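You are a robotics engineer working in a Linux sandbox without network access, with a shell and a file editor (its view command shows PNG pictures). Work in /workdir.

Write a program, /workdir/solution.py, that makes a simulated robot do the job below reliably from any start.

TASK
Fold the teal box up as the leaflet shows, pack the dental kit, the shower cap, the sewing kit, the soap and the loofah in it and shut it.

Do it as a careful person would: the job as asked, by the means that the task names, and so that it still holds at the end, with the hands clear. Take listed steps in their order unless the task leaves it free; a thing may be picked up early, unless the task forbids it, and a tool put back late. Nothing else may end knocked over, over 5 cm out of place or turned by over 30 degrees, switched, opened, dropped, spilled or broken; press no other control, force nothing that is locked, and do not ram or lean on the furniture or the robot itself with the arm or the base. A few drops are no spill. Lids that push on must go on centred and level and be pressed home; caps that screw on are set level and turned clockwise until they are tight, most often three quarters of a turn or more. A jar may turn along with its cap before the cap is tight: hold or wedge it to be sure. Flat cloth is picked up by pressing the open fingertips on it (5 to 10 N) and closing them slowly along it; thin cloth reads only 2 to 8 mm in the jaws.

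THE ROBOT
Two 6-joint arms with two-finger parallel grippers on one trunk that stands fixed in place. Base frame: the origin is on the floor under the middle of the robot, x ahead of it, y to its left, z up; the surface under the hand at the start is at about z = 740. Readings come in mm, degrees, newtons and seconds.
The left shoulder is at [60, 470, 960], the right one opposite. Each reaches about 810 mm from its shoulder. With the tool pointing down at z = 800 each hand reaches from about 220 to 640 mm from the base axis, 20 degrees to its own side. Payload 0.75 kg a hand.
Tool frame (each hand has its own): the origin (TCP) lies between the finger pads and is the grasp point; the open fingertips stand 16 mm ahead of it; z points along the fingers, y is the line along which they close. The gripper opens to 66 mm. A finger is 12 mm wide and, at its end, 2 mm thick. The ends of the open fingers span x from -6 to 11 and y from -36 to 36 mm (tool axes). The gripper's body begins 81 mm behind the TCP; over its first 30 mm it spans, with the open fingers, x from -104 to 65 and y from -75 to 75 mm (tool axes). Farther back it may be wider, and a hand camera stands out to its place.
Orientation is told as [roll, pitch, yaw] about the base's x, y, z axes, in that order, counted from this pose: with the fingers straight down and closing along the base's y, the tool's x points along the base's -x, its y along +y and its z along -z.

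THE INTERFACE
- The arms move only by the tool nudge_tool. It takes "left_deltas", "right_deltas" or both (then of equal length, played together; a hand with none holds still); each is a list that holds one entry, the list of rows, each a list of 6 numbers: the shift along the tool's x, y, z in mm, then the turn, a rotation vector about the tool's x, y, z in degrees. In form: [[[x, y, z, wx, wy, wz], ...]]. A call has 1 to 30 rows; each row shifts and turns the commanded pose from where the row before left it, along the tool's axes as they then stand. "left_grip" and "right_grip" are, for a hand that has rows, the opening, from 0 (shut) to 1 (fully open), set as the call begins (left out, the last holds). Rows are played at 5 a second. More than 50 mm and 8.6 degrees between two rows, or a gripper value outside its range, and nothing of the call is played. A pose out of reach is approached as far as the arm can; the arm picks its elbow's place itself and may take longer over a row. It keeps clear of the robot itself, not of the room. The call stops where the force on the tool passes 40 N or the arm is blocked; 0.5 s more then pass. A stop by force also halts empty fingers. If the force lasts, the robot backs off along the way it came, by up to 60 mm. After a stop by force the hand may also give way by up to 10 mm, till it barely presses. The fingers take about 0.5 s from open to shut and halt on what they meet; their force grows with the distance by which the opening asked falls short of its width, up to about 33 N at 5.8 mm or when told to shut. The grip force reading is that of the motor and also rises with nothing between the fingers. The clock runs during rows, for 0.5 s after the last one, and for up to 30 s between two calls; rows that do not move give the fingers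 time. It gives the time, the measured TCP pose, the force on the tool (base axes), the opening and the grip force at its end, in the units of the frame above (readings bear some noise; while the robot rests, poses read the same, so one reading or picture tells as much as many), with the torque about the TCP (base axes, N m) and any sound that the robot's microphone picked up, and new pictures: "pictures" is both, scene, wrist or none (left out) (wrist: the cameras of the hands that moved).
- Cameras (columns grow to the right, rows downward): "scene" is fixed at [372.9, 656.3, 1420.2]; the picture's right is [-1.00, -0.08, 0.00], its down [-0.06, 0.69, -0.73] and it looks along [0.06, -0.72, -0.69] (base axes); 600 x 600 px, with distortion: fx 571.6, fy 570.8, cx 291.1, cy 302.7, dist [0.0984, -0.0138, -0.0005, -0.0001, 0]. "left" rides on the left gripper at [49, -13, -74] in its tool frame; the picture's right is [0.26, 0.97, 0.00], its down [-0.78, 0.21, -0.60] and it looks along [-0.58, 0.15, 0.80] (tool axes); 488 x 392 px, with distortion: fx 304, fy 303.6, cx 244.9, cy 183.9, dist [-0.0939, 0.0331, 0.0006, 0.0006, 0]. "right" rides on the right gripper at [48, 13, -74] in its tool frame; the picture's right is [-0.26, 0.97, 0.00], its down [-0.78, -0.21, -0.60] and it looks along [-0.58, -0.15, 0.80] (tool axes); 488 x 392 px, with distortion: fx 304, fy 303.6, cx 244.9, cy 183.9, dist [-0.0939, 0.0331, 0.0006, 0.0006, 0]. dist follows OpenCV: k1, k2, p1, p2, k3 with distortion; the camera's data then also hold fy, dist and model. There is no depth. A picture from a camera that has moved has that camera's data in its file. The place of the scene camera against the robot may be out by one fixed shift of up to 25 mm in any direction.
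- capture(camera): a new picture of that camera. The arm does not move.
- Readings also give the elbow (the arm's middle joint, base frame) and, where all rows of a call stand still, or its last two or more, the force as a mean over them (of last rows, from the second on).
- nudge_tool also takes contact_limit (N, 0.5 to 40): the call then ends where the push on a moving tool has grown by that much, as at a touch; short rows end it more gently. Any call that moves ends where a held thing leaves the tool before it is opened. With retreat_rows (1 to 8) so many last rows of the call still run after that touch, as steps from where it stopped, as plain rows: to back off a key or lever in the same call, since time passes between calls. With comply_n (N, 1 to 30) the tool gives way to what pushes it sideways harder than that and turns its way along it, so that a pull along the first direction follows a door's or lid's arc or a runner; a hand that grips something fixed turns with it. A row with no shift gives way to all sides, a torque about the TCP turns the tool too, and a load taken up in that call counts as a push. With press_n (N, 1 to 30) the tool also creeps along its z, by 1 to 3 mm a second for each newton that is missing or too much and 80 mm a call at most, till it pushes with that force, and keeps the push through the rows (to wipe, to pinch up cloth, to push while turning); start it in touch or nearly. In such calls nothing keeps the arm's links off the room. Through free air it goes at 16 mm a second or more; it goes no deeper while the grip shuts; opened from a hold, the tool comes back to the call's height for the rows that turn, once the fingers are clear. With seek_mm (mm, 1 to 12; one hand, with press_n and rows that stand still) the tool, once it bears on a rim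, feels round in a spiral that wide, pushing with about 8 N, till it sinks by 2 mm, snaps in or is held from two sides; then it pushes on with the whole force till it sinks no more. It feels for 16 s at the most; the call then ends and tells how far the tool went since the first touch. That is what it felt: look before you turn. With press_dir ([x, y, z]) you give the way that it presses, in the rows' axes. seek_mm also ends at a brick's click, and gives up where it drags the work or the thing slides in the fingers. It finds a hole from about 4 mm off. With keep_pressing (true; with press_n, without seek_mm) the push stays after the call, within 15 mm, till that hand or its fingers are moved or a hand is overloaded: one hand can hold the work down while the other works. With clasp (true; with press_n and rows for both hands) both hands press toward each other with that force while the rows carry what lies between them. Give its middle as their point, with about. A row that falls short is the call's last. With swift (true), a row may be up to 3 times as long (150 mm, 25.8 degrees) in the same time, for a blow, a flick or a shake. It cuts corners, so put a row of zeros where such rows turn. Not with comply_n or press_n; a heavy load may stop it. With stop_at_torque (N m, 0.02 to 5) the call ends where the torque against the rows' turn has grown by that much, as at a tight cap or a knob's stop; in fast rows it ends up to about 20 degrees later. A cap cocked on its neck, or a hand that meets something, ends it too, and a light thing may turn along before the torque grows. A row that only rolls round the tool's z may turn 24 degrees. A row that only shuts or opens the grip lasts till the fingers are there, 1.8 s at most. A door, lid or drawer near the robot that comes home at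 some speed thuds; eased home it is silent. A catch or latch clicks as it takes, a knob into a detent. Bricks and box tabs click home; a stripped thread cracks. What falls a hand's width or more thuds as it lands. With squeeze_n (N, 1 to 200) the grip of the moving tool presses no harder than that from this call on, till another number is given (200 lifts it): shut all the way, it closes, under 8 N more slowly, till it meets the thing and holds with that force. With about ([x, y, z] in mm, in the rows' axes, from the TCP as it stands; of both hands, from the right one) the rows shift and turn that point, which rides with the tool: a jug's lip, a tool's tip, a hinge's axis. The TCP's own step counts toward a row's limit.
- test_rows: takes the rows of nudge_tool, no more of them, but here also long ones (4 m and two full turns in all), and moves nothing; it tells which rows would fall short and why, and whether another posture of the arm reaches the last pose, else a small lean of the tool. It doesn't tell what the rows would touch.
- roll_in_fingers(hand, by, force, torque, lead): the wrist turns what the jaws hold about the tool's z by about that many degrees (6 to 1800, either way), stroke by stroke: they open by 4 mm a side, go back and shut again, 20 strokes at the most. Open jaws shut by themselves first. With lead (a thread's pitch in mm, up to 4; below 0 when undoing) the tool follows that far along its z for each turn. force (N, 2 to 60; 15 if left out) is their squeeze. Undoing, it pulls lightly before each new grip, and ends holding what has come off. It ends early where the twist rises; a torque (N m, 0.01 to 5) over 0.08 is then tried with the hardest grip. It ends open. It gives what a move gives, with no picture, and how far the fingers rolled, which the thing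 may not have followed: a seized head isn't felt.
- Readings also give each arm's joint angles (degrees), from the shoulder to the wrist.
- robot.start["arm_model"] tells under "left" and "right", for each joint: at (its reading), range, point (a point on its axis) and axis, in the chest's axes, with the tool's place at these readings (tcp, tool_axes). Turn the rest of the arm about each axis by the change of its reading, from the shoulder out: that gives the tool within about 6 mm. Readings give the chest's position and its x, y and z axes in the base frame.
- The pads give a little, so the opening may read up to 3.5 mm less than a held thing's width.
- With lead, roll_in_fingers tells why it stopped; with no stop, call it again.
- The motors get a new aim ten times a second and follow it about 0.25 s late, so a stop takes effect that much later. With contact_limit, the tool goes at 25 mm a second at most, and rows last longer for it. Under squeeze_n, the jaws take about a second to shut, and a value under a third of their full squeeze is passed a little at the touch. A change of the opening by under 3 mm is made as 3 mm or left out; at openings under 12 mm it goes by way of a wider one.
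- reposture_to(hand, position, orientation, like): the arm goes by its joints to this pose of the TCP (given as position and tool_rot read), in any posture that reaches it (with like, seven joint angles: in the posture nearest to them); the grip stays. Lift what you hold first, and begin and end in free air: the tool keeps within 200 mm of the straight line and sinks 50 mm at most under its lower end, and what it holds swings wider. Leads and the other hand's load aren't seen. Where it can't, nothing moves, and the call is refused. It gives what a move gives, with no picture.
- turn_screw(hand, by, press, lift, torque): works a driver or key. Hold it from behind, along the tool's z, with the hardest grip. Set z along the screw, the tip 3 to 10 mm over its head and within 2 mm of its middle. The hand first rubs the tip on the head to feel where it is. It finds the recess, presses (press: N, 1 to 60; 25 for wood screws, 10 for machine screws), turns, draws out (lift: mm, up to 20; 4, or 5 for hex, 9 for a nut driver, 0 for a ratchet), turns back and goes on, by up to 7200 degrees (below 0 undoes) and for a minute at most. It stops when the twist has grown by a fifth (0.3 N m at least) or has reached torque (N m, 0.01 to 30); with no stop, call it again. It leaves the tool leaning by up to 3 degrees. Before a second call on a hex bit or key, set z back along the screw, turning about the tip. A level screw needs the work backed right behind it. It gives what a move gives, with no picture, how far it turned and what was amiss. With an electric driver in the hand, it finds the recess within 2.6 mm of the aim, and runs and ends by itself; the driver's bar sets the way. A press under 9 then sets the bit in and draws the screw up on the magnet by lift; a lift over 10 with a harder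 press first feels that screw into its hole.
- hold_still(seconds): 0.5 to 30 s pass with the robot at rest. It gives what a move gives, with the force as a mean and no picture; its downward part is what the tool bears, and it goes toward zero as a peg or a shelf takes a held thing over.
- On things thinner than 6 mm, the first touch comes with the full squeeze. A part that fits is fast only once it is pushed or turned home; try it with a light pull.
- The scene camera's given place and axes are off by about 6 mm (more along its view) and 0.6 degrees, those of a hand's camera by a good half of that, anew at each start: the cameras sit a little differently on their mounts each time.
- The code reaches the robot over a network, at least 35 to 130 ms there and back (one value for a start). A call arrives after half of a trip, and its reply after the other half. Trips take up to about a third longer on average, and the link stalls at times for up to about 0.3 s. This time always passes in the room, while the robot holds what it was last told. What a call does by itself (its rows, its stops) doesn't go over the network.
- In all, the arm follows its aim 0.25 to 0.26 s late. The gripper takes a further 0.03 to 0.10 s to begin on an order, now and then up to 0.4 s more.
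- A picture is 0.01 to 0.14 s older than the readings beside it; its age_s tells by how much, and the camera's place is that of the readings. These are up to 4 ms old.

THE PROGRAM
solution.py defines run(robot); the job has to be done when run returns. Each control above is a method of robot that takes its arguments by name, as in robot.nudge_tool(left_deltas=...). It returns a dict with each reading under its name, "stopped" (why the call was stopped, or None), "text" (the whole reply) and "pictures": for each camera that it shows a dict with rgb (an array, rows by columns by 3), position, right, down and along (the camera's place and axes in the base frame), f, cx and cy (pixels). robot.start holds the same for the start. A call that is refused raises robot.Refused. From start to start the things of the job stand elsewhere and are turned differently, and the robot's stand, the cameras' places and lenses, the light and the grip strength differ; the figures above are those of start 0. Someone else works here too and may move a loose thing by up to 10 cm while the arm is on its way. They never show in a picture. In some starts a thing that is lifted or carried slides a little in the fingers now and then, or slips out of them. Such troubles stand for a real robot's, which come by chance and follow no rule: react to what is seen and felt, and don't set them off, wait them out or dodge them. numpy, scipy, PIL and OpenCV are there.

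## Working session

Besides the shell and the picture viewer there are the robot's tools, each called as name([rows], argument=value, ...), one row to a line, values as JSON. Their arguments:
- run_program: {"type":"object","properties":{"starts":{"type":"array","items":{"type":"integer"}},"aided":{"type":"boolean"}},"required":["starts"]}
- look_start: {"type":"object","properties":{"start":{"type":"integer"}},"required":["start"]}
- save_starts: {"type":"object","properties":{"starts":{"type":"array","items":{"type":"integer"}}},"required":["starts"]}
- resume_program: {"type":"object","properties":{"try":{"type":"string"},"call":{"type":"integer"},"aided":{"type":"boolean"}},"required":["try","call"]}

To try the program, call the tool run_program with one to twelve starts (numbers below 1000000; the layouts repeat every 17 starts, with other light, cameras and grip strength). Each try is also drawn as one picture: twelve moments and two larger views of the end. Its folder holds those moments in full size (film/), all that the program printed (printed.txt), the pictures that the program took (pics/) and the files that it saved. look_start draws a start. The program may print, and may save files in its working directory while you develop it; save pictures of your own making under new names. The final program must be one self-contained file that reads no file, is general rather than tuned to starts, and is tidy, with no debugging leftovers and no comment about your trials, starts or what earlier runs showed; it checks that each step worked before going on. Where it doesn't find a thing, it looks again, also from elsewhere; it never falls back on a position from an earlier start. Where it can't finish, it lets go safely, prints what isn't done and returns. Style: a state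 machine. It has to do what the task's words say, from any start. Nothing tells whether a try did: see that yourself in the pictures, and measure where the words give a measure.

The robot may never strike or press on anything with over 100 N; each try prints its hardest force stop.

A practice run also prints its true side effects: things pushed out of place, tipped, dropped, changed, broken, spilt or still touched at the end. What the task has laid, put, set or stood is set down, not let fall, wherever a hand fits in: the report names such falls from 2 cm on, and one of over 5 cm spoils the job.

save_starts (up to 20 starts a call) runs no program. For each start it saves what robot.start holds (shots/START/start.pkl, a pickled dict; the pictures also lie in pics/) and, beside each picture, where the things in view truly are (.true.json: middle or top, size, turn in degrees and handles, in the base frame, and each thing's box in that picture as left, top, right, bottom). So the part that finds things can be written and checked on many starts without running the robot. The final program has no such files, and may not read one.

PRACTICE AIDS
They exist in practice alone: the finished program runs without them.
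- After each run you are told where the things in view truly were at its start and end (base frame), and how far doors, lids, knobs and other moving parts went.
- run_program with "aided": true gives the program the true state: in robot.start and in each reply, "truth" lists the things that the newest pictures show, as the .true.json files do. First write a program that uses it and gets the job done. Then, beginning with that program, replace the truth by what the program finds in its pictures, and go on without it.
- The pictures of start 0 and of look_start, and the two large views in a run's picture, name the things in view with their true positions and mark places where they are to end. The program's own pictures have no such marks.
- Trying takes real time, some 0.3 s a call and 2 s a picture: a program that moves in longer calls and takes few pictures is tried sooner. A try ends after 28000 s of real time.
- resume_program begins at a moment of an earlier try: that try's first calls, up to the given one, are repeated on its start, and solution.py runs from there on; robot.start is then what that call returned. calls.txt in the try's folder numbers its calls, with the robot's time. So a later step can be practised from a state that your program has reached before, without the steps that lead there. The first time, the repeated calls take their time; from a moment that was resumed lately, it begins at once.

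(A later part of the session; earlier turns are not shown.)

```bash
cd /workdir
cat an2.py an3.py an9.py world.py dv.py
```

```text
from lib import *
from dv import proj
import pickle
from scipy.optimize import least_squares
from scipy.ndimage import map_coordinates
np.set_printoptions(precision=2)
# right half of outline, counter-clockwise (inside on left)
half=[(0,-194.5),(40,-194.5),(41,-197.5),(72,-197.5),(73,-194.5),(96.5,-194.5),(98.5,-144.4),(98.5,-137.6),(101.5,-137.6),(101.5,-86.5),(104.5,-83),(104.5,-143),(141,-143),(151,-122),(151,-83),(153,-83),(153,83),(151,83),(151,122),(141,143),(104.5,143),(104.5,83),(101.5,86.5),(101.5,137.6),(98,137.6),(98,143),(105,144),(118,156),(131,172),(141,190),(141,275),(98,292),(98,301),(92,301),(80,344),(0,344)]
slot=[(38,-82.5),(38,-77.5),(74,-77.5),(74,-82.5),(38,-82.5)]
def samples(step=3):
    P=[];N=[];I=[]
    k=0
    for poly in (half,slot):
        for a,b in zip(poly[:-1],poly[1:]):
            a=np.array(a,float);b=np.array(b,float);L=np.linalg.norm(b-a);t=(b-a)/L
            if L>6:
              for s in np.arange(2.5,L-2.4,step):
                for m in (1,-1):
                    P.append([m*(a+t*s)[0],(a+t*s)[1],3]);N.append([m*t[1],-t[0],0]);I.append((k,s/L))
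            k+=1
    return np.array(P),np.array(N),np.array(I)
P,N,I=samples()
def camT(c): return T(c['position'],Rot.from_matrix(np.column_stack([c['right'],c['down'],c['along']])).as_matrix())
def setT(c,M): return dict(c,position=M[:3,3],right=M[:3,0],down=M[:3,1],along=M[:3,2])
def X(x): return T(x[:3],Rot.from_rotvec(np.radians(x[3:6])).as_matrix())
def search(c,W,Nw,rng):
    im=c['rgb'].astype(float); f=cv2.GaussianBlur(im[...,1]-im[...,0],(0,0),.6); br=im.mean(2)
    u=proj(c,W); tg=np.cross([0,0,1.],Nw); t=proj(c,W+tg*.5)-u; t/=np.linalg.norm(t,axis=1)[:,None]; n=np.c_[t[:,1],-t[:,0]]
    n*=np.sign(((proj(c,W+Nw*.5)-u)*n).sum(1))[:,None]
    s=np.arange(-rng-4,rng+4.1,.5); U=u[:,None]+s[None,:,None]*n[:,None]
    ok=(U[...,0].min(1)>1)&(U[...,0].max(1)<im.shape[1]-2)&(U[...,1].min(1)>1)&(U[...,1].max(1)<im.shape[0]-2)&((W-c['position'])@c['along']>30)
    v=map_coordinates(f,[U[...,1],U[...,0]],order=1); b=map_coordinates(br,[U[...,1],U[...,0]],order=1)
    g=v[:,:-4]-v[:,4:]; g=g[:,6:-6]; k=np.clip(g.argmax(1),1,g.shape[1]-2); r=np.arange(len(k))
    a0,a1,a2=g[r,k-1],g[r,k],g[r,k+1]; off=s[k+8]+.5*np.clip((a0-a2)/(2*(a0-2*a1+a2)-1e-9),-1,1)
    ok&=(a1>15)&(b[r,k+16]>60)&(v[r,k+2]>25)
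    return ok,u+off[:,None]*n,n
def fit(c,B,pose):
    C=camT(c); x=np.zeros(6); W=ap(B,P); Nw=N@B[:3,:3].T
    cam=lambda x:setT(c,pose@X(x)@inv(pose)@C)
    for rng in (30,20,12,8,5,3,3):
        ok,u,n=search(cam(x),W,Nw,rng)
        if ok.sum()<30: return None
        res=lambda x:np.r_[((proj(cam(x),W[ok])-u[ok])*n[ok]).sum(1),x[:3]/10,x[3:]/5]
        r=least_squares(res,x,loss='soft_l1' if rng>6 else 'cauchy',f_scale=.7); x=r.x
    cov=np.linalg.inv(r.jac.T@r.jac)
    return x,ok,u,n,cam(x),np.median(abs(r.fun)),np.sqrt(np.diag(cov))
if __name__=='__main__':
  out=[]
  for s in (0,7):
    log=pickle.load(open(f'runs/005_start{s}/log.pkl','rb'))
    for l in log:
        if l['pic'] is None: continue
        o=fit(l['pic'],l['box'],l['pose'])
        if o is None: continue
        out.append((s,l,o))
        if len(out)%3==0: print(s,l['h'][0],o[0],o[1].sum(),'%.2f'%o[5],o[6][[0,2,3]],ik(l['h'],l['pose'])[0].round())
  pickle.dump(out,open('fit2.pkl','wb'))
from an2 import *
out=pickle.load(open('fit2.pkl','rb'))
logs={s:pickle.load(open(f'runs/005_start{s}/log.pkl','rb')) for s in (0,7)}
def play(s,h):
    L=[l for l in logs[s] if l['h']==h]; q=np.array([ik(h,l['pose'])[0] for l in L]); b=np.zeros(6); o={}
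    for k in range(len(L)):
        d=q[k]-q[k-1] if k else 0*q[0]
        b=np.clip(b+d/.3,-1,1); o[tuple(L[k]['pose'][:3,3])]=b.copy()
    return o
segres={}
for s in (0,7):
  for h in SH:
    pl=play(s,h)
    D=[(l,o,ik(h,l['pose'])[0]) for s_,l,o in out if s_==s and l['h']==h]
    G=[grav(h,q) for _,_,q in D]; Bk=[pl[tuple(l['pose'][:3,3])] for l,_,_ in D]
    def model(x,k):
        l,o,q=D[k]; dq=x[:6]+x[6:12]*G[k]+x[12:18]*Bk[k]
        true=fk(h,q+dq)@inv(fk(h,q))@l['pose']
        return true,setT(l['pic'],true@X(x[18:24])@inv(l['pose'])@camT(l['pic'])), l['box']@X([x[24],x[25],0,0,0,x[26]])
    for name,sg in (('off',[2]*6+[1e-3]*12),('off+flex',[2]*6+[0,.1,.3,2,2,2]+[1e-3]*6),('all',[2]*6+[0,.1,.3,2,2,2]+[.5]*6)):
        sig=np.maximum(1e-3,np.r_[sg,2,2,2,.3,.3,.3,.3,.3,.3]); x=np.zeros(27)
        obs=[o[1:4] for _,o,_ in D]
        for it in range(2):
            def res(x):
                r=[]
                for k in range(len(D)):
                    _,c,B=model(x,k); ok,u,n=obs[k]; r.append(((proj(c,ap(B,P[ok]))-u[ok])*n[ok]).sum(1)*.2)
                return np.r_[np.concatenate(r),x/sig]
            r=least_squares(res,x,loss='soft_l1',f_scale=.15,x_scale=sig,max_nfev=12); x=r.x
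            obs=[search(model(x,k)[1],ap(model(x,k)[2],P),N@model(x,k)[2][:3,:3].T,6) for k in range(len(D))]
        print(s,h,name,'med %.2f 90%% %.2f'%tuple(np.percentile(abs(r.fun[:-27])*5,[50,90])),x[:6],x[6:12] if name!='off' else '',x[12:18] if name=='all' else '',x[18:24],x[24:])
    for k in range(len(D)):
        _,c,B=model(x,k); ok,u,n=obs[k]; W=ap(B,P[ok]); Nw=N[ok]@B[:3,:3].T
        e=((u[ok]-proj(c,W))*n[ok]).sum(1)/((proj(c,W+Nw)-proj(c,W))*n[ok]).sum(1)
        for i,v in zip(I[ok],e): segres.setdefault(int(i[0]),[]).append((i[1],v))
segs=[(a,b) for poly in (half,slot) for a,b in zip(poly[:-1],poly[1:])]
for k,v in sorted(segres.items()):
    v=np.array(v); print(segs[k],len(v),'%.1f %.1f'%(np.median(v[v[:,0]<=np.median(v[:,0]),1]),np.median(v[v[:,0]>=np.median(v[:,0]),1])))
from dv import *
from core import *
from an2 import half
L=pickle.load(open('layouts.pkl','rb'))
def sample(c,img,P):
    uv=proj(c,P); d=P-c['position']; z=d@c['along']; ok=(z>.5*norm(d))&(uv>=0).all(-1)&(uv[...,0]<img.shape[1]-1)&(uv[...,1]<img.shape[0]-1)
    uv=np.where(ok[...,None],uv,0).astype(int); return img[uv[...,1],uv[...,0]]*ok
T=np.array([(-101,50),(-125,50),(-80,50),(101,30),(101,65),(-152,140),(-52,130),(52,125),(152,150),(-152,222),(-52,228),(52,226),(152,228)])
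W=np.array([(-185,30),(-185,70),(0,30),(0,70),(40,45),(180,30),(180,70),(-100,112),(0,140),(100,150),(-100,192),(0,195),(100,192),(100,280),(170,280)])
face=shift(y=-96.5)@rot('x',60)
T,W=[apply(face,np.c_[p,0*p[:,0]]) for p in (T,W)]
out={}; ims=[]
for s in range(17):
    c=loadpic(f'shots/{s}/pics/000_scene.png'); c['position']=L[s][0]; al=L[s][1]
    cams=[c]+[loadpic(f'shots/{s}/pics/000_{h}.png') for h in HANDS]
    def score(G,blur,cams):
        M=shift(G[:,0],G[:,1],740)@rot('z',G[:,2]); sc=0
        for c in cams:
            R,Gc,B=np.moveaxis(c['rgb'].astype(np.float32),-1,0); teal=((np.minimum(Gc,B+10)-R)/(Gc+20)>.1).astype(np.float32); white=((np.minimum(R,B)>90)*(1-teal)).astype(np.float32)
            teal,white=[cv2.GaussianBlur(i,(0,0),blur) for i in (teal,white)]
            sc=sc+sample(c,teal-.3*white,apply(M,T)).mean(1)*2+sample(c,.2*white-2*teal,apply(M,W)).mean(1)
        return sc
    G=np.array(list(itertools.product(range(400,900,15),range(-200,700,15),range(-120,0,5))),float)
    g=G[score(G,3,cams[:1]).argmax()]; G=g+np.array(list(itertools.product(range(-15,16,3),range(-15,16,3),range(-5,6))))
    sc=score(G,2,cams[:1]); g=G[sc.argmax()]; out[s]=g; print(s,g,round(sc.max(),2),al.get('sundries board',{}).get('centre'),al.get('sundries board',{}).get('yaw'),al.get('soap',{}).get('yaw'))
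    xr=(0,900); yr=(-300,700); k=.33
    if s in (0,1,4,7,15): yr=(-500,500)
    im=rect(c,0,0,0,xr,yr,k,741).copy()
    P=lambda x,y:(int((x-xr[0])*k),int((yr[1]-y)*k))
    for x in range(0,900,100):
        for y in range(-500,701,100): cv2.drawMarker(im,P(x,y),(255,0,0) if y else (255,255,0),0,3)
    cv2.polylines(im,[np.array([P(*p[:2]) for p in apply(shift(*g[:2])@rot('z',g[2]),[(-210,-96,0),(210,-96,0),(210,96,0),(-210,96,0)])])],True,(255,0,255),1)
    cv2.putText(im,str(s),(5,15),0,.6,(255,255,255),2); ims.append(im)
pickle.dump(out,open('leaflets.pkl','wb'))
ims.append(0*ims[0])
Image.fromarray(np.vstack([np.hstack(ims[i:i+6]) for i in (0,6,12)])).save('v/a.png')
import pickle
LEAF = pickle.load(open('/workdir/leaflets.pkl', 'rb'))
BOARD = {0: (359,-322,85), 1: (309,-355,158), 2: (530,-71,-25), 3: (545,-130,-136), 4: (501,-302,-2), 5: (542,-89,-137), 6: (501,-42,142), 7: (425,-362,101), 8: (530,-60,-54), 9: (540,5,-68), 10: (580,-50,31), 11: (560,-110,-139), 12: (580,55,133), 13: (595,-5,-32), 14: (545,-10,-19), 15: (475,-355,-118), 16: (551,-56,-68)}
BOX = {0: (330,3,-4), 1: (349,67,-27), 4: (421,94,26), 7: (379,50,11), 15: (381,82,17), 2: (274,194,43), 3: (317,129,52), 5: (270,149,43), 6: (290,231,44), 8: (287,174,38), 9: (312,274,55), 10: (301,294,48), 11: (308,230,29), 12: (296,210,80), 13: (307,138,56), 14: (302,229,54), 16: (304,206,80)}
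EDGE = {s: (0, 190) if s in (0, 1, 4, 7, 15) else (45, 310 / 2 ** .5) for s in range(17)}
import json, pickle, numpy as np, cv2
from PIL import Image
def loadpic(path):
    c=json.load(open(path.replace('.png','.json'))); c={k:(np.array(v) if isinstance(v,list) else v) for k,v in c.items()}
    c['rgb']=np.array(Image.open(path).convert('RGB')); return c
def proj(c,P):
    d=np.asarray(P,float)-c['position']; z=d@c['along']; x=d@c['right']/z; y=d@c['down']/z
    k1,k2,p1,p2,k3=c.get('dist',[0]*5); r=x*x+y*y; g=1+r*(k1+r*(k2+r*k3))
    return np.stack([c['cx']+c['f']*(x*g+2*p1*x*y+p2*(r+2*x*x)), c['cy']+c.get('fy',c['f'])*(y*g+p1*(r+2*y*y)+2*p2*x*y)],-1)
def rect(c,cx,cy,yaw,xr,yr,s=3,z=743):
    a=np.radians(yaw); X,Y=np.meshgrid(np.arange(xr[0],xr[1],1/s),np.arange(yr[1],yr[0],-1/s))
    P=np.stack([cx+X*np.cos(a)-Y*np.sin(a),cy+X*np.sin(a)+Y*np.cos(a),0*X+z],-1)
    uv=proj(c,P).astype(np.float32)
    im=cv2.remap(c['rgb'],uv[...,0],uv[...,1],cv2.INTER_CUBIC)
    return im
def grid(im,xr,yr,s,step=20):
    im=im.copy()
    for x in range(int(np.ceil(xr[0]/step))*step,xr[1],step):
        for y in range(int(np.ceil(yr[0]/step))*step,yr[1],step):
            cv2.circle(im,(int((x-xr[0])*s),int((yr[1]-y)*s)),1,(255,0,0),-1)
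        cv2.putText(im,str(x),(int((x-xr[0])*s)-10,10),0,0.35,(255,0,0))
    for y in range(int(np.ceil(yr[0]/step))*step,yr[1],step):
        cv2.putText(im,str(y),(0,int((yr[1]-y)*s)+3),0,0.35,(255,0,0))
    return im
```

View /workdir/v/all0.png

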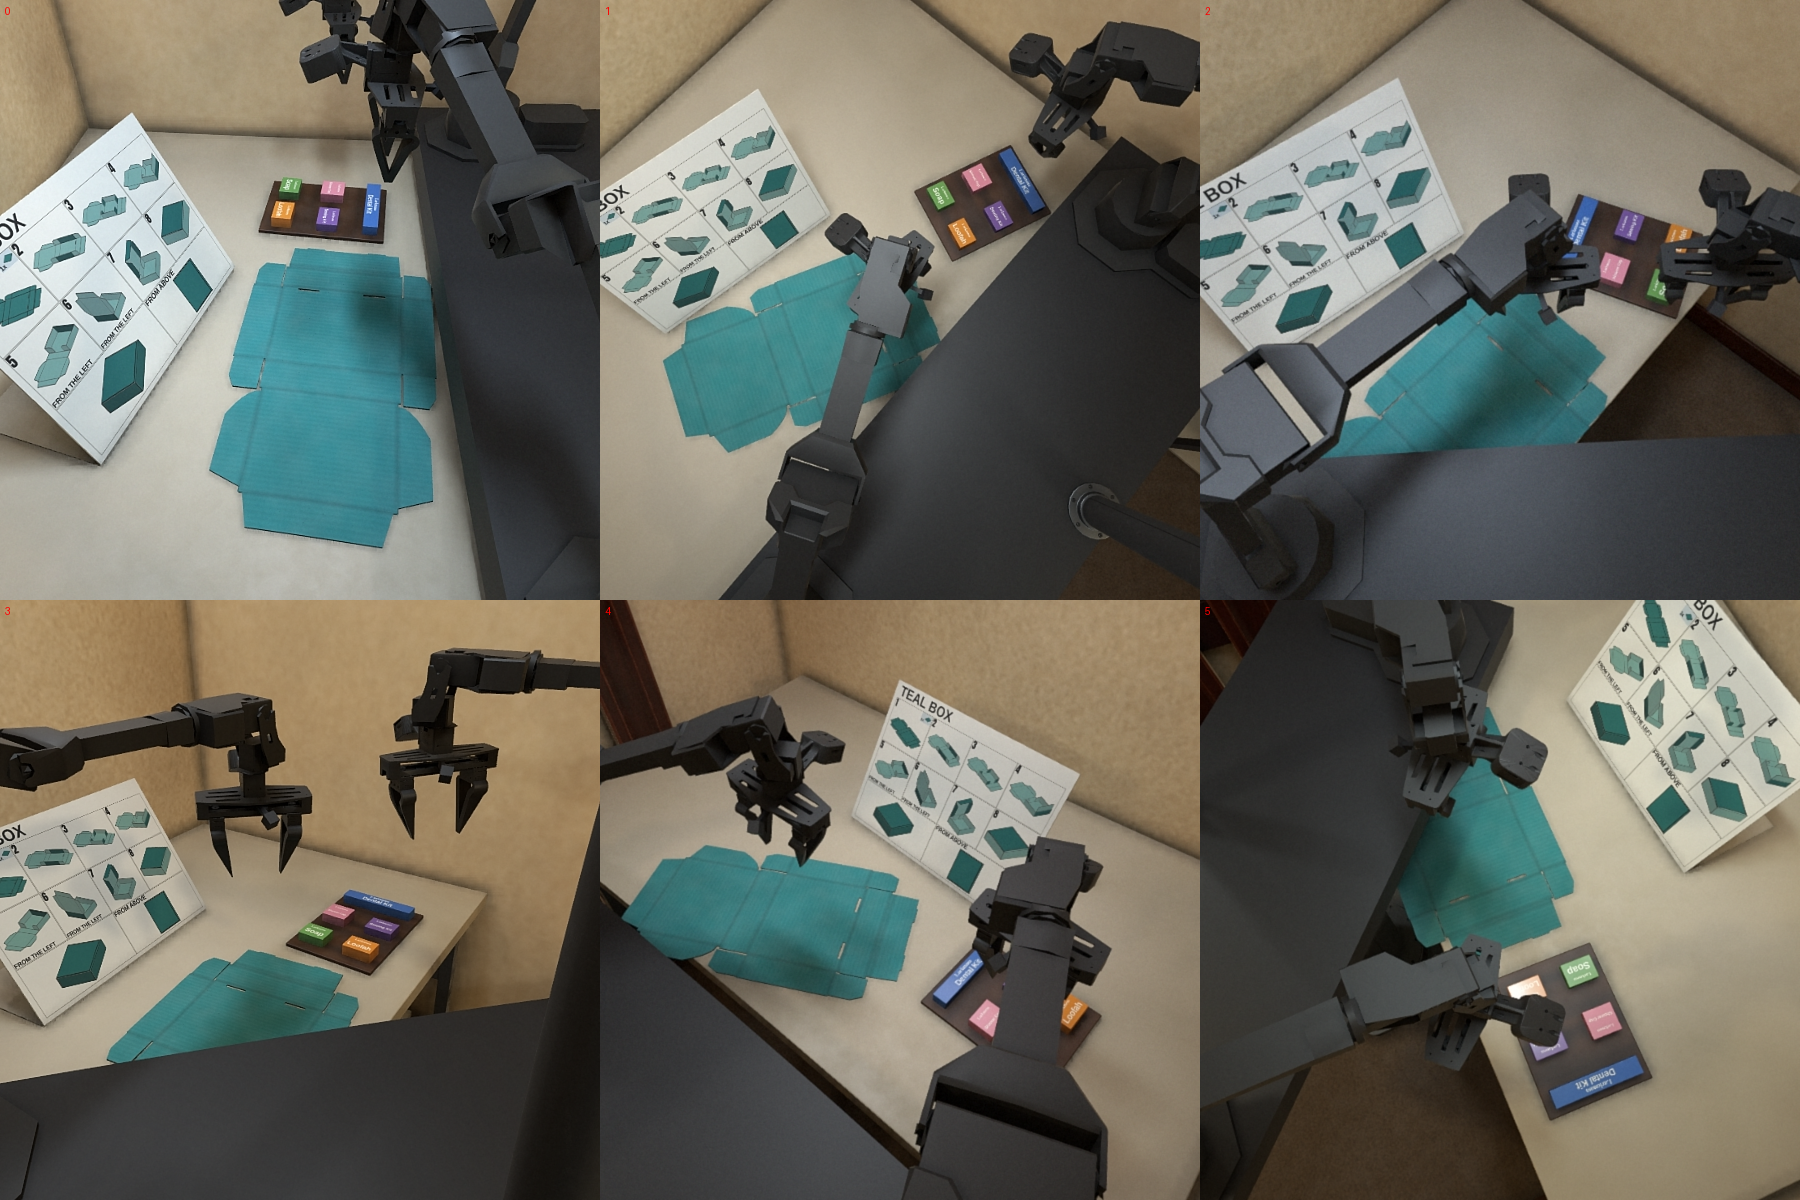

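```bash
cd /workdir && ls && wc -l *.py
```

```text
__pycache__
an1.py
an10.py
an11.py
an2.py
an3.py
an4.py
an5.py
an6.py
an7.py
an8.py
an9.py
core.py
dev.py
dv.py
fit2.pkl
l2.sh
last.sh
layouts.pkl
leaflets.pkl
lib.py
mont.py
pics
plan.pkl
runs
shots
sk.py
sk2.py
sk3.py
solution.py
start0
top.py
v
world.py
   28 an1.py
   71 an10.py
    6 an11.py
   57 an2.py
   38 an3.py
   15 an4.py
   29 an5.py
   16 an6.py
   28 an7.py
   15 an8.py
   36 an9.py
  190 core.py
   82 dev.py
   24 dv.py
  158 lib.py
   14 mont.py
   91 sk.py
  159 sk2.py
  187 sk3.py
    6 solution.py
   38 top.py
    5 world.py
 1293 total
```

```bash
cd /workdir && cat core.py dev.py
```

```text
import itertools
import numpy as np
import cv2
from scipy.optimize import least_squares
from scipy.spatial.transform import Rotation

TABLE = 740.0
HANDS = ('left', 'right')
OTHER = {'left': 'right', 'right': 'left'}
SHOULDER = {'left': np.array([60., 470, 960]), 'right': np.array([60., -470, 960])}
UPPER_ARM, FOREARM, HAND, ELBOW_SET = 305.9, 300.0, 199.7, 11.3
TIP, OPEN = 16.0, 66.0
DECK_X, DECK_Z = 172.0, 836.0
DOWN = np.diag([-1., 1., -1.])


def sind(a): return np.sin(np.radians(a))
def cosd(a): return np.cos(np.radians(a))
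def atand(y, x): return np.degrees(np.arctan2(y, x))
def wrap(a): return (a + 180) % 360 - 180
def norm(v): return np.linalg.norm(v, axis=-1)


def rot(axis, deg):
    """4x4 turn (or an array of them) about 'x', 'y' or 'z'."""
    i, j = {'x': (1, 2), 'y': (2, 0), 'z': (0, 1)}[axis]
    M = np.tile(np.eye(4), np.shape(deg) + (1, 1))
    M[..., i, i] = M[..., j, j] = cosd(deg)
    M[..., j, i] = sind(deg)
    M[..., i, j] = -sind(deg)
    return M


def shift(x=0., y=0., z=0.):
    x, y, z = np.broadcast_arrays(x, y, z)
    M = np.tile(np.eye(4), x.shape + (1, 1))
    M[..., 0, 3], M[..., 1, 3], M[..., 2, 3] = x, y, z
    return M


def rigid(p, R):
    M = shift(*p)
    M[:3, :3] = R
    return M


def twist(v):
    """Pose from a shift (mm) and a rotation vector (degrees)."""
    return rigid(v[:3], Rotation.from_rotvec(v[3:6], degrees=True).as_matrix())


def untwist(M):
    return np.r_[M[:3, 3], Rotation.from_matrix(M[:3, :3]).as_rotvec(degrees=True)]


inv = np.linalg.inv


def apply(M, P):
    return np.asarray(P, float) @ np.swapaxes(M[..., :3, :3], -1, -2) + (M[..., None, :3, 3] if M.ndim > 2 else M[:3, 3])


def line(A, B, mm=25., deg=6., least=1):
    """Poses from A (left out) to B in equal steps."""
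    d = untwist(inv(A) @ B)
    n = max(least, int(np.ceil(max(norm(d[:3]) / mm, norm(d[3:]) / deg) - 1e-9)))
    return [A @ twist(d * (i + 1) / n) for i in range(n)]


def ik(hand, M):
    """Joint angles for tool poses, and the distance from shoulder to wrist."""
    w = M[..., :3, 3] - HAND * M[..., :3, 2] - SHOULDER[hand]
    head, r, d = atand(w[..., 1], w[..., 0]), norm(w[..., :2]), norm(w)
    bend = np.arccos(np.clip((d * d - UPPER_ARM ** 2 - FOREARM ** 2) / (2 * UPPER_ARM * FOREARM), -1, 1))
    up = atand(r, w[..., 2]) - atand(FOREARM * np.sin(bend), UPPER_ARM + FOREARM * np.cos(bend))
    bend = np.degrees(bend)
    R = rot('y', -up - bend) @ rot('z', -head) @ M
    return np.stack([head, up - ELBOW_SET, bend + ELBOW_SET, atand(R[..., 1, 2], R[..., 0, 2]),
                     np.degrees(np.arccos(np.clip(R[..., 2, 2], -1, 1))), atand(R[..., 2, 1], -R[..., 2, 0])], -1), d


def chain(hand, q):
    """Points on the joint axes, the axes, and the tool pose."""
    q = np.moveaxis(np.asarray(q, float), -1, 0)
    A = shift(*SHOULDER[hand]) @ rot('z', q[0])
    B = A @ rot('y', q[1] + ELBOW_SET) @ shift(z=UPPER_ARM)
    C = B @ rot('y', q[2] - ELBOW_SET) @ shift(z=FOREARM) @ rot('z', q[3])
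    D = C @ rot('y', q[4])
    points = np.stack([F[..., :3, 3] for F in (A, A, B, C, C, C)], -2)
    axes = np.stack([F[..., :3, k] for F, k in ((A, 2), (A, 1), (A, 1), (C, 2), (C, 1), (D, 2))], -2)
    return points, axes, D @ rot('z', q[5]) @ shift(z=HAND)


def fk(hand, q):
    return chain(hand, q)[2]


HALF_HAND = np.array([[0, 35, 3, 11], [15, 55, -13, 0], [24, 56, -45, 5], [-25, 55, -39, 3], [27, 69, -77, 0], [-17, 69, -74, 5],
                      [-3, 73, -91, 8], [0, 28, -90, 8], [0, 42, -35, 12], [54, 21, -84, 6]], float)
HAND_BALLS = np.r_[HALF_HAND, HALF_HAND * [1, -1, 1, 1],
                   [[-96, 0, -115, 21], [-60, 0, -125, 14], [-25, 0, -141, 11], [0, 0, -125, 20], [2, 0, -166, 34], [1, 0, -206, 30]]]


def arm_balls(hand, M):
    """Centres and radii of balls that cover hand and arm."""
    P = chain(hand, ik(hand, M)[0])[0]
    t = np.arange(1, 7)[:, None] / 6
    fore = P[..., 3:4, :] + t * (P[..., 2:3, :] - P[..., 3:4, :])
    upper = P[..., 2:3, :] + t[:4] * (P[..., :1, :] - P[..., 2:3, :])
    return np.concatenate([apply(M, HAND_BALLS[:, :3]), fore, upper], -2), np.r_[HAND_BALLS[:, 3], [33] * 5, 48, [38] * 4]


def reach_margin(hand, M):
    """Room (about mm) left to the ends of the arm's joints."""
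    q, d = ik(hand, M)
    return np.minimum.reduce([596 - d, 3 * (66 - q[..., 1]), 3 * (121 - q[..., 4]), 3 * (q[..., 4] - 12),
                              3 * (150 - abs(q[..., 3])), 3 * (167 - abs(q[..., 5])), d - 170])


def deck_margin(C, r):
    dx, dz = C[..., 0] - DECK_X, C[..., 2] - DECK_Z
    return (np.hypot(np.maximum(dx, 0), np.maximum(dz, 0)) + np.minimum(np.maximum(dx, dz), 0) - r).min(-1)


def arms_margin(left, right):
    (A, a), (B, b) = left, right
    return (norm(A[..., :, None, :] - B[..., None, :, :]) - a[:, None] - b).min((-1, -2)) - 10


class Blocked(Exception):
    """A move was stopped or fell short."""


class Arm:
    """One arm: turns wanted true tool poses and pushes into commands for soft joints with friction."""
    FRICTION = np.array([.17, .71, .48, .2, .23, .19])
    SAG = np.array([0, -.16, -.07, -.3, -.5, 0])
    STIFFNESS = np.radians([90, 255, 250, 45, 70, 20]) * 1000

    def __init__(self, name, reading):
        self.name = name
        self.offsets = np.zeros(6)
        self.read(reading)
        self.restart()
        self.command = rigid(self.reported[:3, 3] + [0, 0, 7], DOWN)

    def read(self, r):
        turn = Rotation.from_euler('xyz', r[self.name + '_tool_rot'], degrees=True).as_matrix()
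        self.reported = rigid(r[self.name + '_position'], turn @ DOWN)
        self.q = ik(self.name, self.reported)[0]
        self.width = r[self.name + '_gripper_width']
        self.force = np.array(r[self.name + '_wrist_force'])

    def restart(self):
        """After a stop the robot goes on from where it is."""
        self.command = self.reported
        self.aim = self.pose()
        self.bias = np.zeros(3)
        self.way = np.zeros(6)
        self.load = np.array([0, 0, 0, 0, 0, TIP])
        self.last = self.q.copy()

    def pose(self):
        return fk(self.name, self.q + self.offsets)

    def error(self):
        return self.pose()[:3, 3] - self.aim[:3, 3]

    def setpoint(self, M, load):
        """The command that brings the tool to M while it pushes with load (force, point in the tool frame)."""
        q = ik(self.name, shift(*self.bias) @ M)[0]
        P, A, _ = chain(self.name, q)
        weight = sum(m * np.cross(c - P, [0, 0, -9.81e-3]) * (np.arange(6) < n)[:, None] for c, m, n in
                     (((P[0] + P[2]) / 2, .8, 2), ((P[2] + P[3]) / 2, .7, 3), (P[3] + 80 * M[:3, 2] - 6 * M[:3, 0], .8, 6)))
        give = np.cross(A, apply(M, load[3:]) - P) @ load[:3] / self.STIFFNESS
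        q = q - self.offsets
        step = wrap(q - self.last)
        moved = abs(step) > .06
        self.way = np.where(moved, np.sign(step), self.way)
        self.last = np.where(moved, q, self.last)
        return fk(self.name, q + give + self.SAG * (weight * A).sum(1) + self.FRICTION * self.way)

    def commands(self, path, load=None):
        begin = self.load
        self.load = begin if load is None else np.array(load, float)
        out = [self.command]
        for i, M in enumerate(path):
            out += line(out[-1], self.setpoint(M, begin + (self.load - begin) * (i + 1) / len(path)), 49, 8.5)
        self.aim = path[-1]
        return out[1:]
import sys, pickle, time
from core import *
np.set_printoptions(precision=1, suppress=True, linewidth=220)
OFFS = {0: {'left': [-.67, .24, -.15, 1.76, -.87, -1.34], 'right': [-1.06, -.11, .23, .91, 1.5, -1.01]},
        7: {'left': [.76, .1, -.13, .6, 2.52, 3.44], 'right': [-.82, -.19, .28, 1.03, .94, -.54]}}
PARK = {'left': shift(330, 470, 950) @ rigid([0, 0, 0], DOWN), 'right': shift(330, -470, 950) @ rigid([0, 0, 0], DOWN)}
def quiet(): sys.stdout = open('out.txt', 'w', buffering=1)
def margins(h, M, other=None):
    M = np.array(M); B = arm_balls(h, M)
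    out = [reach_margin(h, M).min(), deck_margin(*B).min(), (B[0][..., 20:, 2] - B[1][20:] - TABLE).min()]
    if other is not None: out.append(arms_margin(B, arm_balls(OTHER[h], other)).min())
    return np.round(out).astype(int)
class Dev:
    def __init__(s, robot, start=7, state=None):
        s.robot = robot; s.truth = {}; s.pics = {}
        s.arm = {h: Arm(h, robot.start) for h in HANDS} if state is None else state[0]
        if state is None:
            for h in HANDS: s.arm[h].offsets = np.array(OFFS[start][h]); s.arm[h].aim = s.arm[h].pose()
        else: s.truth = state[1]
        s.calls = 0 if state is None else state[2]
        s.take(robot.start); s.calls -= 1
    def save(s, name):
        pickle.dump((s.arm, s.truth, s.calls), open(name + '.pkl', 'wb')); print('saved', name, 'call', s.calls)
    def take(s, r):
        s.calls += 1
        if 'left_position' in r:
            s.r = r
            for a in s.arm.values(): a.read(r)
        odd = [l for l in r['text'].split('\n') if not l.startswith(('left_', 'right_', 'time', 'chest', 'pictures', 'truth', 'stops so far')) and 'joints allow' not in l and l != 'taken']
        if odd: print('   >>', ' | '.join(odd)[:200])
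        s.pics.update(r.get('pictures') or {})
        s.now = {t['name'].replace('teal box ', ''): t for t in r.get('truth') or []}
        s.truth.update(s.now)
        return r
    def look(s, cam): return s.take(s.robot.capture(camera=cam))
    def box(s):
        b = s.truth['teal box']; return shift(*b['centre'][:2], TABLE) @ rot('z', b['yaw'])
    def move(s, paths, loads={}, grips={}, **kw):
        for h, p in paths.items():
            m = margins(h, p, s.arm[OTHER[h]].aim if len(paths) == 1 else paths[OTHER[h]][-1])
            if m.min() < -3: print('   margins', h, m)
            if m[0] < -10: raise Blocked('reach')
        cmds = {h: s.arm[h].commands(p, loads.get(h)) for h, p in paths.items()}
        n = max(map(len, cmds.values()))
        for i in range(0, n, 30):
            args = dict(kw)
            if i + 30 < n: args.pop('pictures', None)
            for h, c in cmds.items():
                c = [s.arm[h].command] + (c + c[-1:] * (n - len(c)))[i:i + 30]
                args[h + '_deltas'] = [[untwist(inv(A) @ B).tolist() for A, B in zip(c, c[1:])]]; s.arm[h].command = c[-1]
                if h in grips: args[h + '_grip'] = grips[h] / OPEN
            r = s.take(s.robot.nudge_tool(**args))
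            if r['stopped'] or 'out of reach' in r['text']:
                for h in paths: s.arm[h].restart()
                raise Blocked(r['stopped'])
        return r
    def to(s, h, *goals, mm=25., deg=6., least=1, load=None, grip=None, **kw):
        path = [s.arm[h].aim]
        for G in goals: path += line(path[-1], G, mm, deg, least)
        return s.move({h: path[1:]}, {h: load}, {} if grip is None else {h: grip}, **kw)
    def stay(s, h, rows, **kw): return s.to(h, s.arm[h].aim, least=rows, **kw)
    def travel(s, h, M, rise=90, **kw):
        a = s.arm[h]; A = a.aim; top = max(A[2, 3], M[2, 3], TABLE + TIP + rise)
        A1 = shift(z=top - A[2, 3]) @ A; B1 = shift(z=top - M[2, 3]) @ M
        q0, q1 = ik(h, A1)[0], ik(h, B1)[0]
        mid = [fk(h, q0 + (q1 - q0) * t) for t in np.linspace(0, 1, 13)[1:]]
        mid = [shift(z=max(0, top - m[2, 3])) @ m for m in mid]
        path = [A]
        for G in [A1] + mid + [M]: path += line(path[-1], G, 40, 8)
        s.move({h: path[1:]}, **kw); print('   arrive', h[0], a.error(), a.bias); s.learn(h)
    def learn(s, h):
        a = s.arm[h]; a.bias -= a.error()
    def show(s, tag, h, F=np.eye(4)):
        r = s.r; a = s.arm[h]; b = s.now.get('teal box')
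        tips = apply(inv(F) @ a.pose(), [[0, -a.width / 2, 16], [0, a.width / 2, 16]])
        print(tag, h[0], *tips, 'e', a.error() @ F[:3, :3], 'F', np.round(a.force @ F[:3, :3]).astype(int), 'g', a.width, r[h + '_gripper_force'],
              b and '%d,%d,%d/%d/%d' % (*b['centre'], b['yaw'], b['tilt']), ' '.join('%s=%.0f' % (''.join(w[0] for w in k.split()), t['now']) for k, t in s.now.items() if abs(t.get('now', 0)) > .5))
def pad(F, u, v, w, lean=0, roll=0, yaw=0, point=(0, 33, 16), flip=1):
    """Tool pose with the pad point (along v, along u, toward the tip) at u, v, w of frame F."""
    base = rigid([0, 0, 0], np.array([[0, 1, 0], [1, 0, 0], [0, 0, -1.]]))
    return F @ shift(u, v, w) @ rot('z', yaw) @ rot('x', roll) @ rot('y', lean) @ base @ shift(*-np.array(point, float)) @ rot('z', 0 if flip > 0 else 180)
def push(F, f, point=(0, 33, 16), flip=1): return [*(F[:3, :3] @ f), point[0] * flip, point[1] * flip, point[2]]
```

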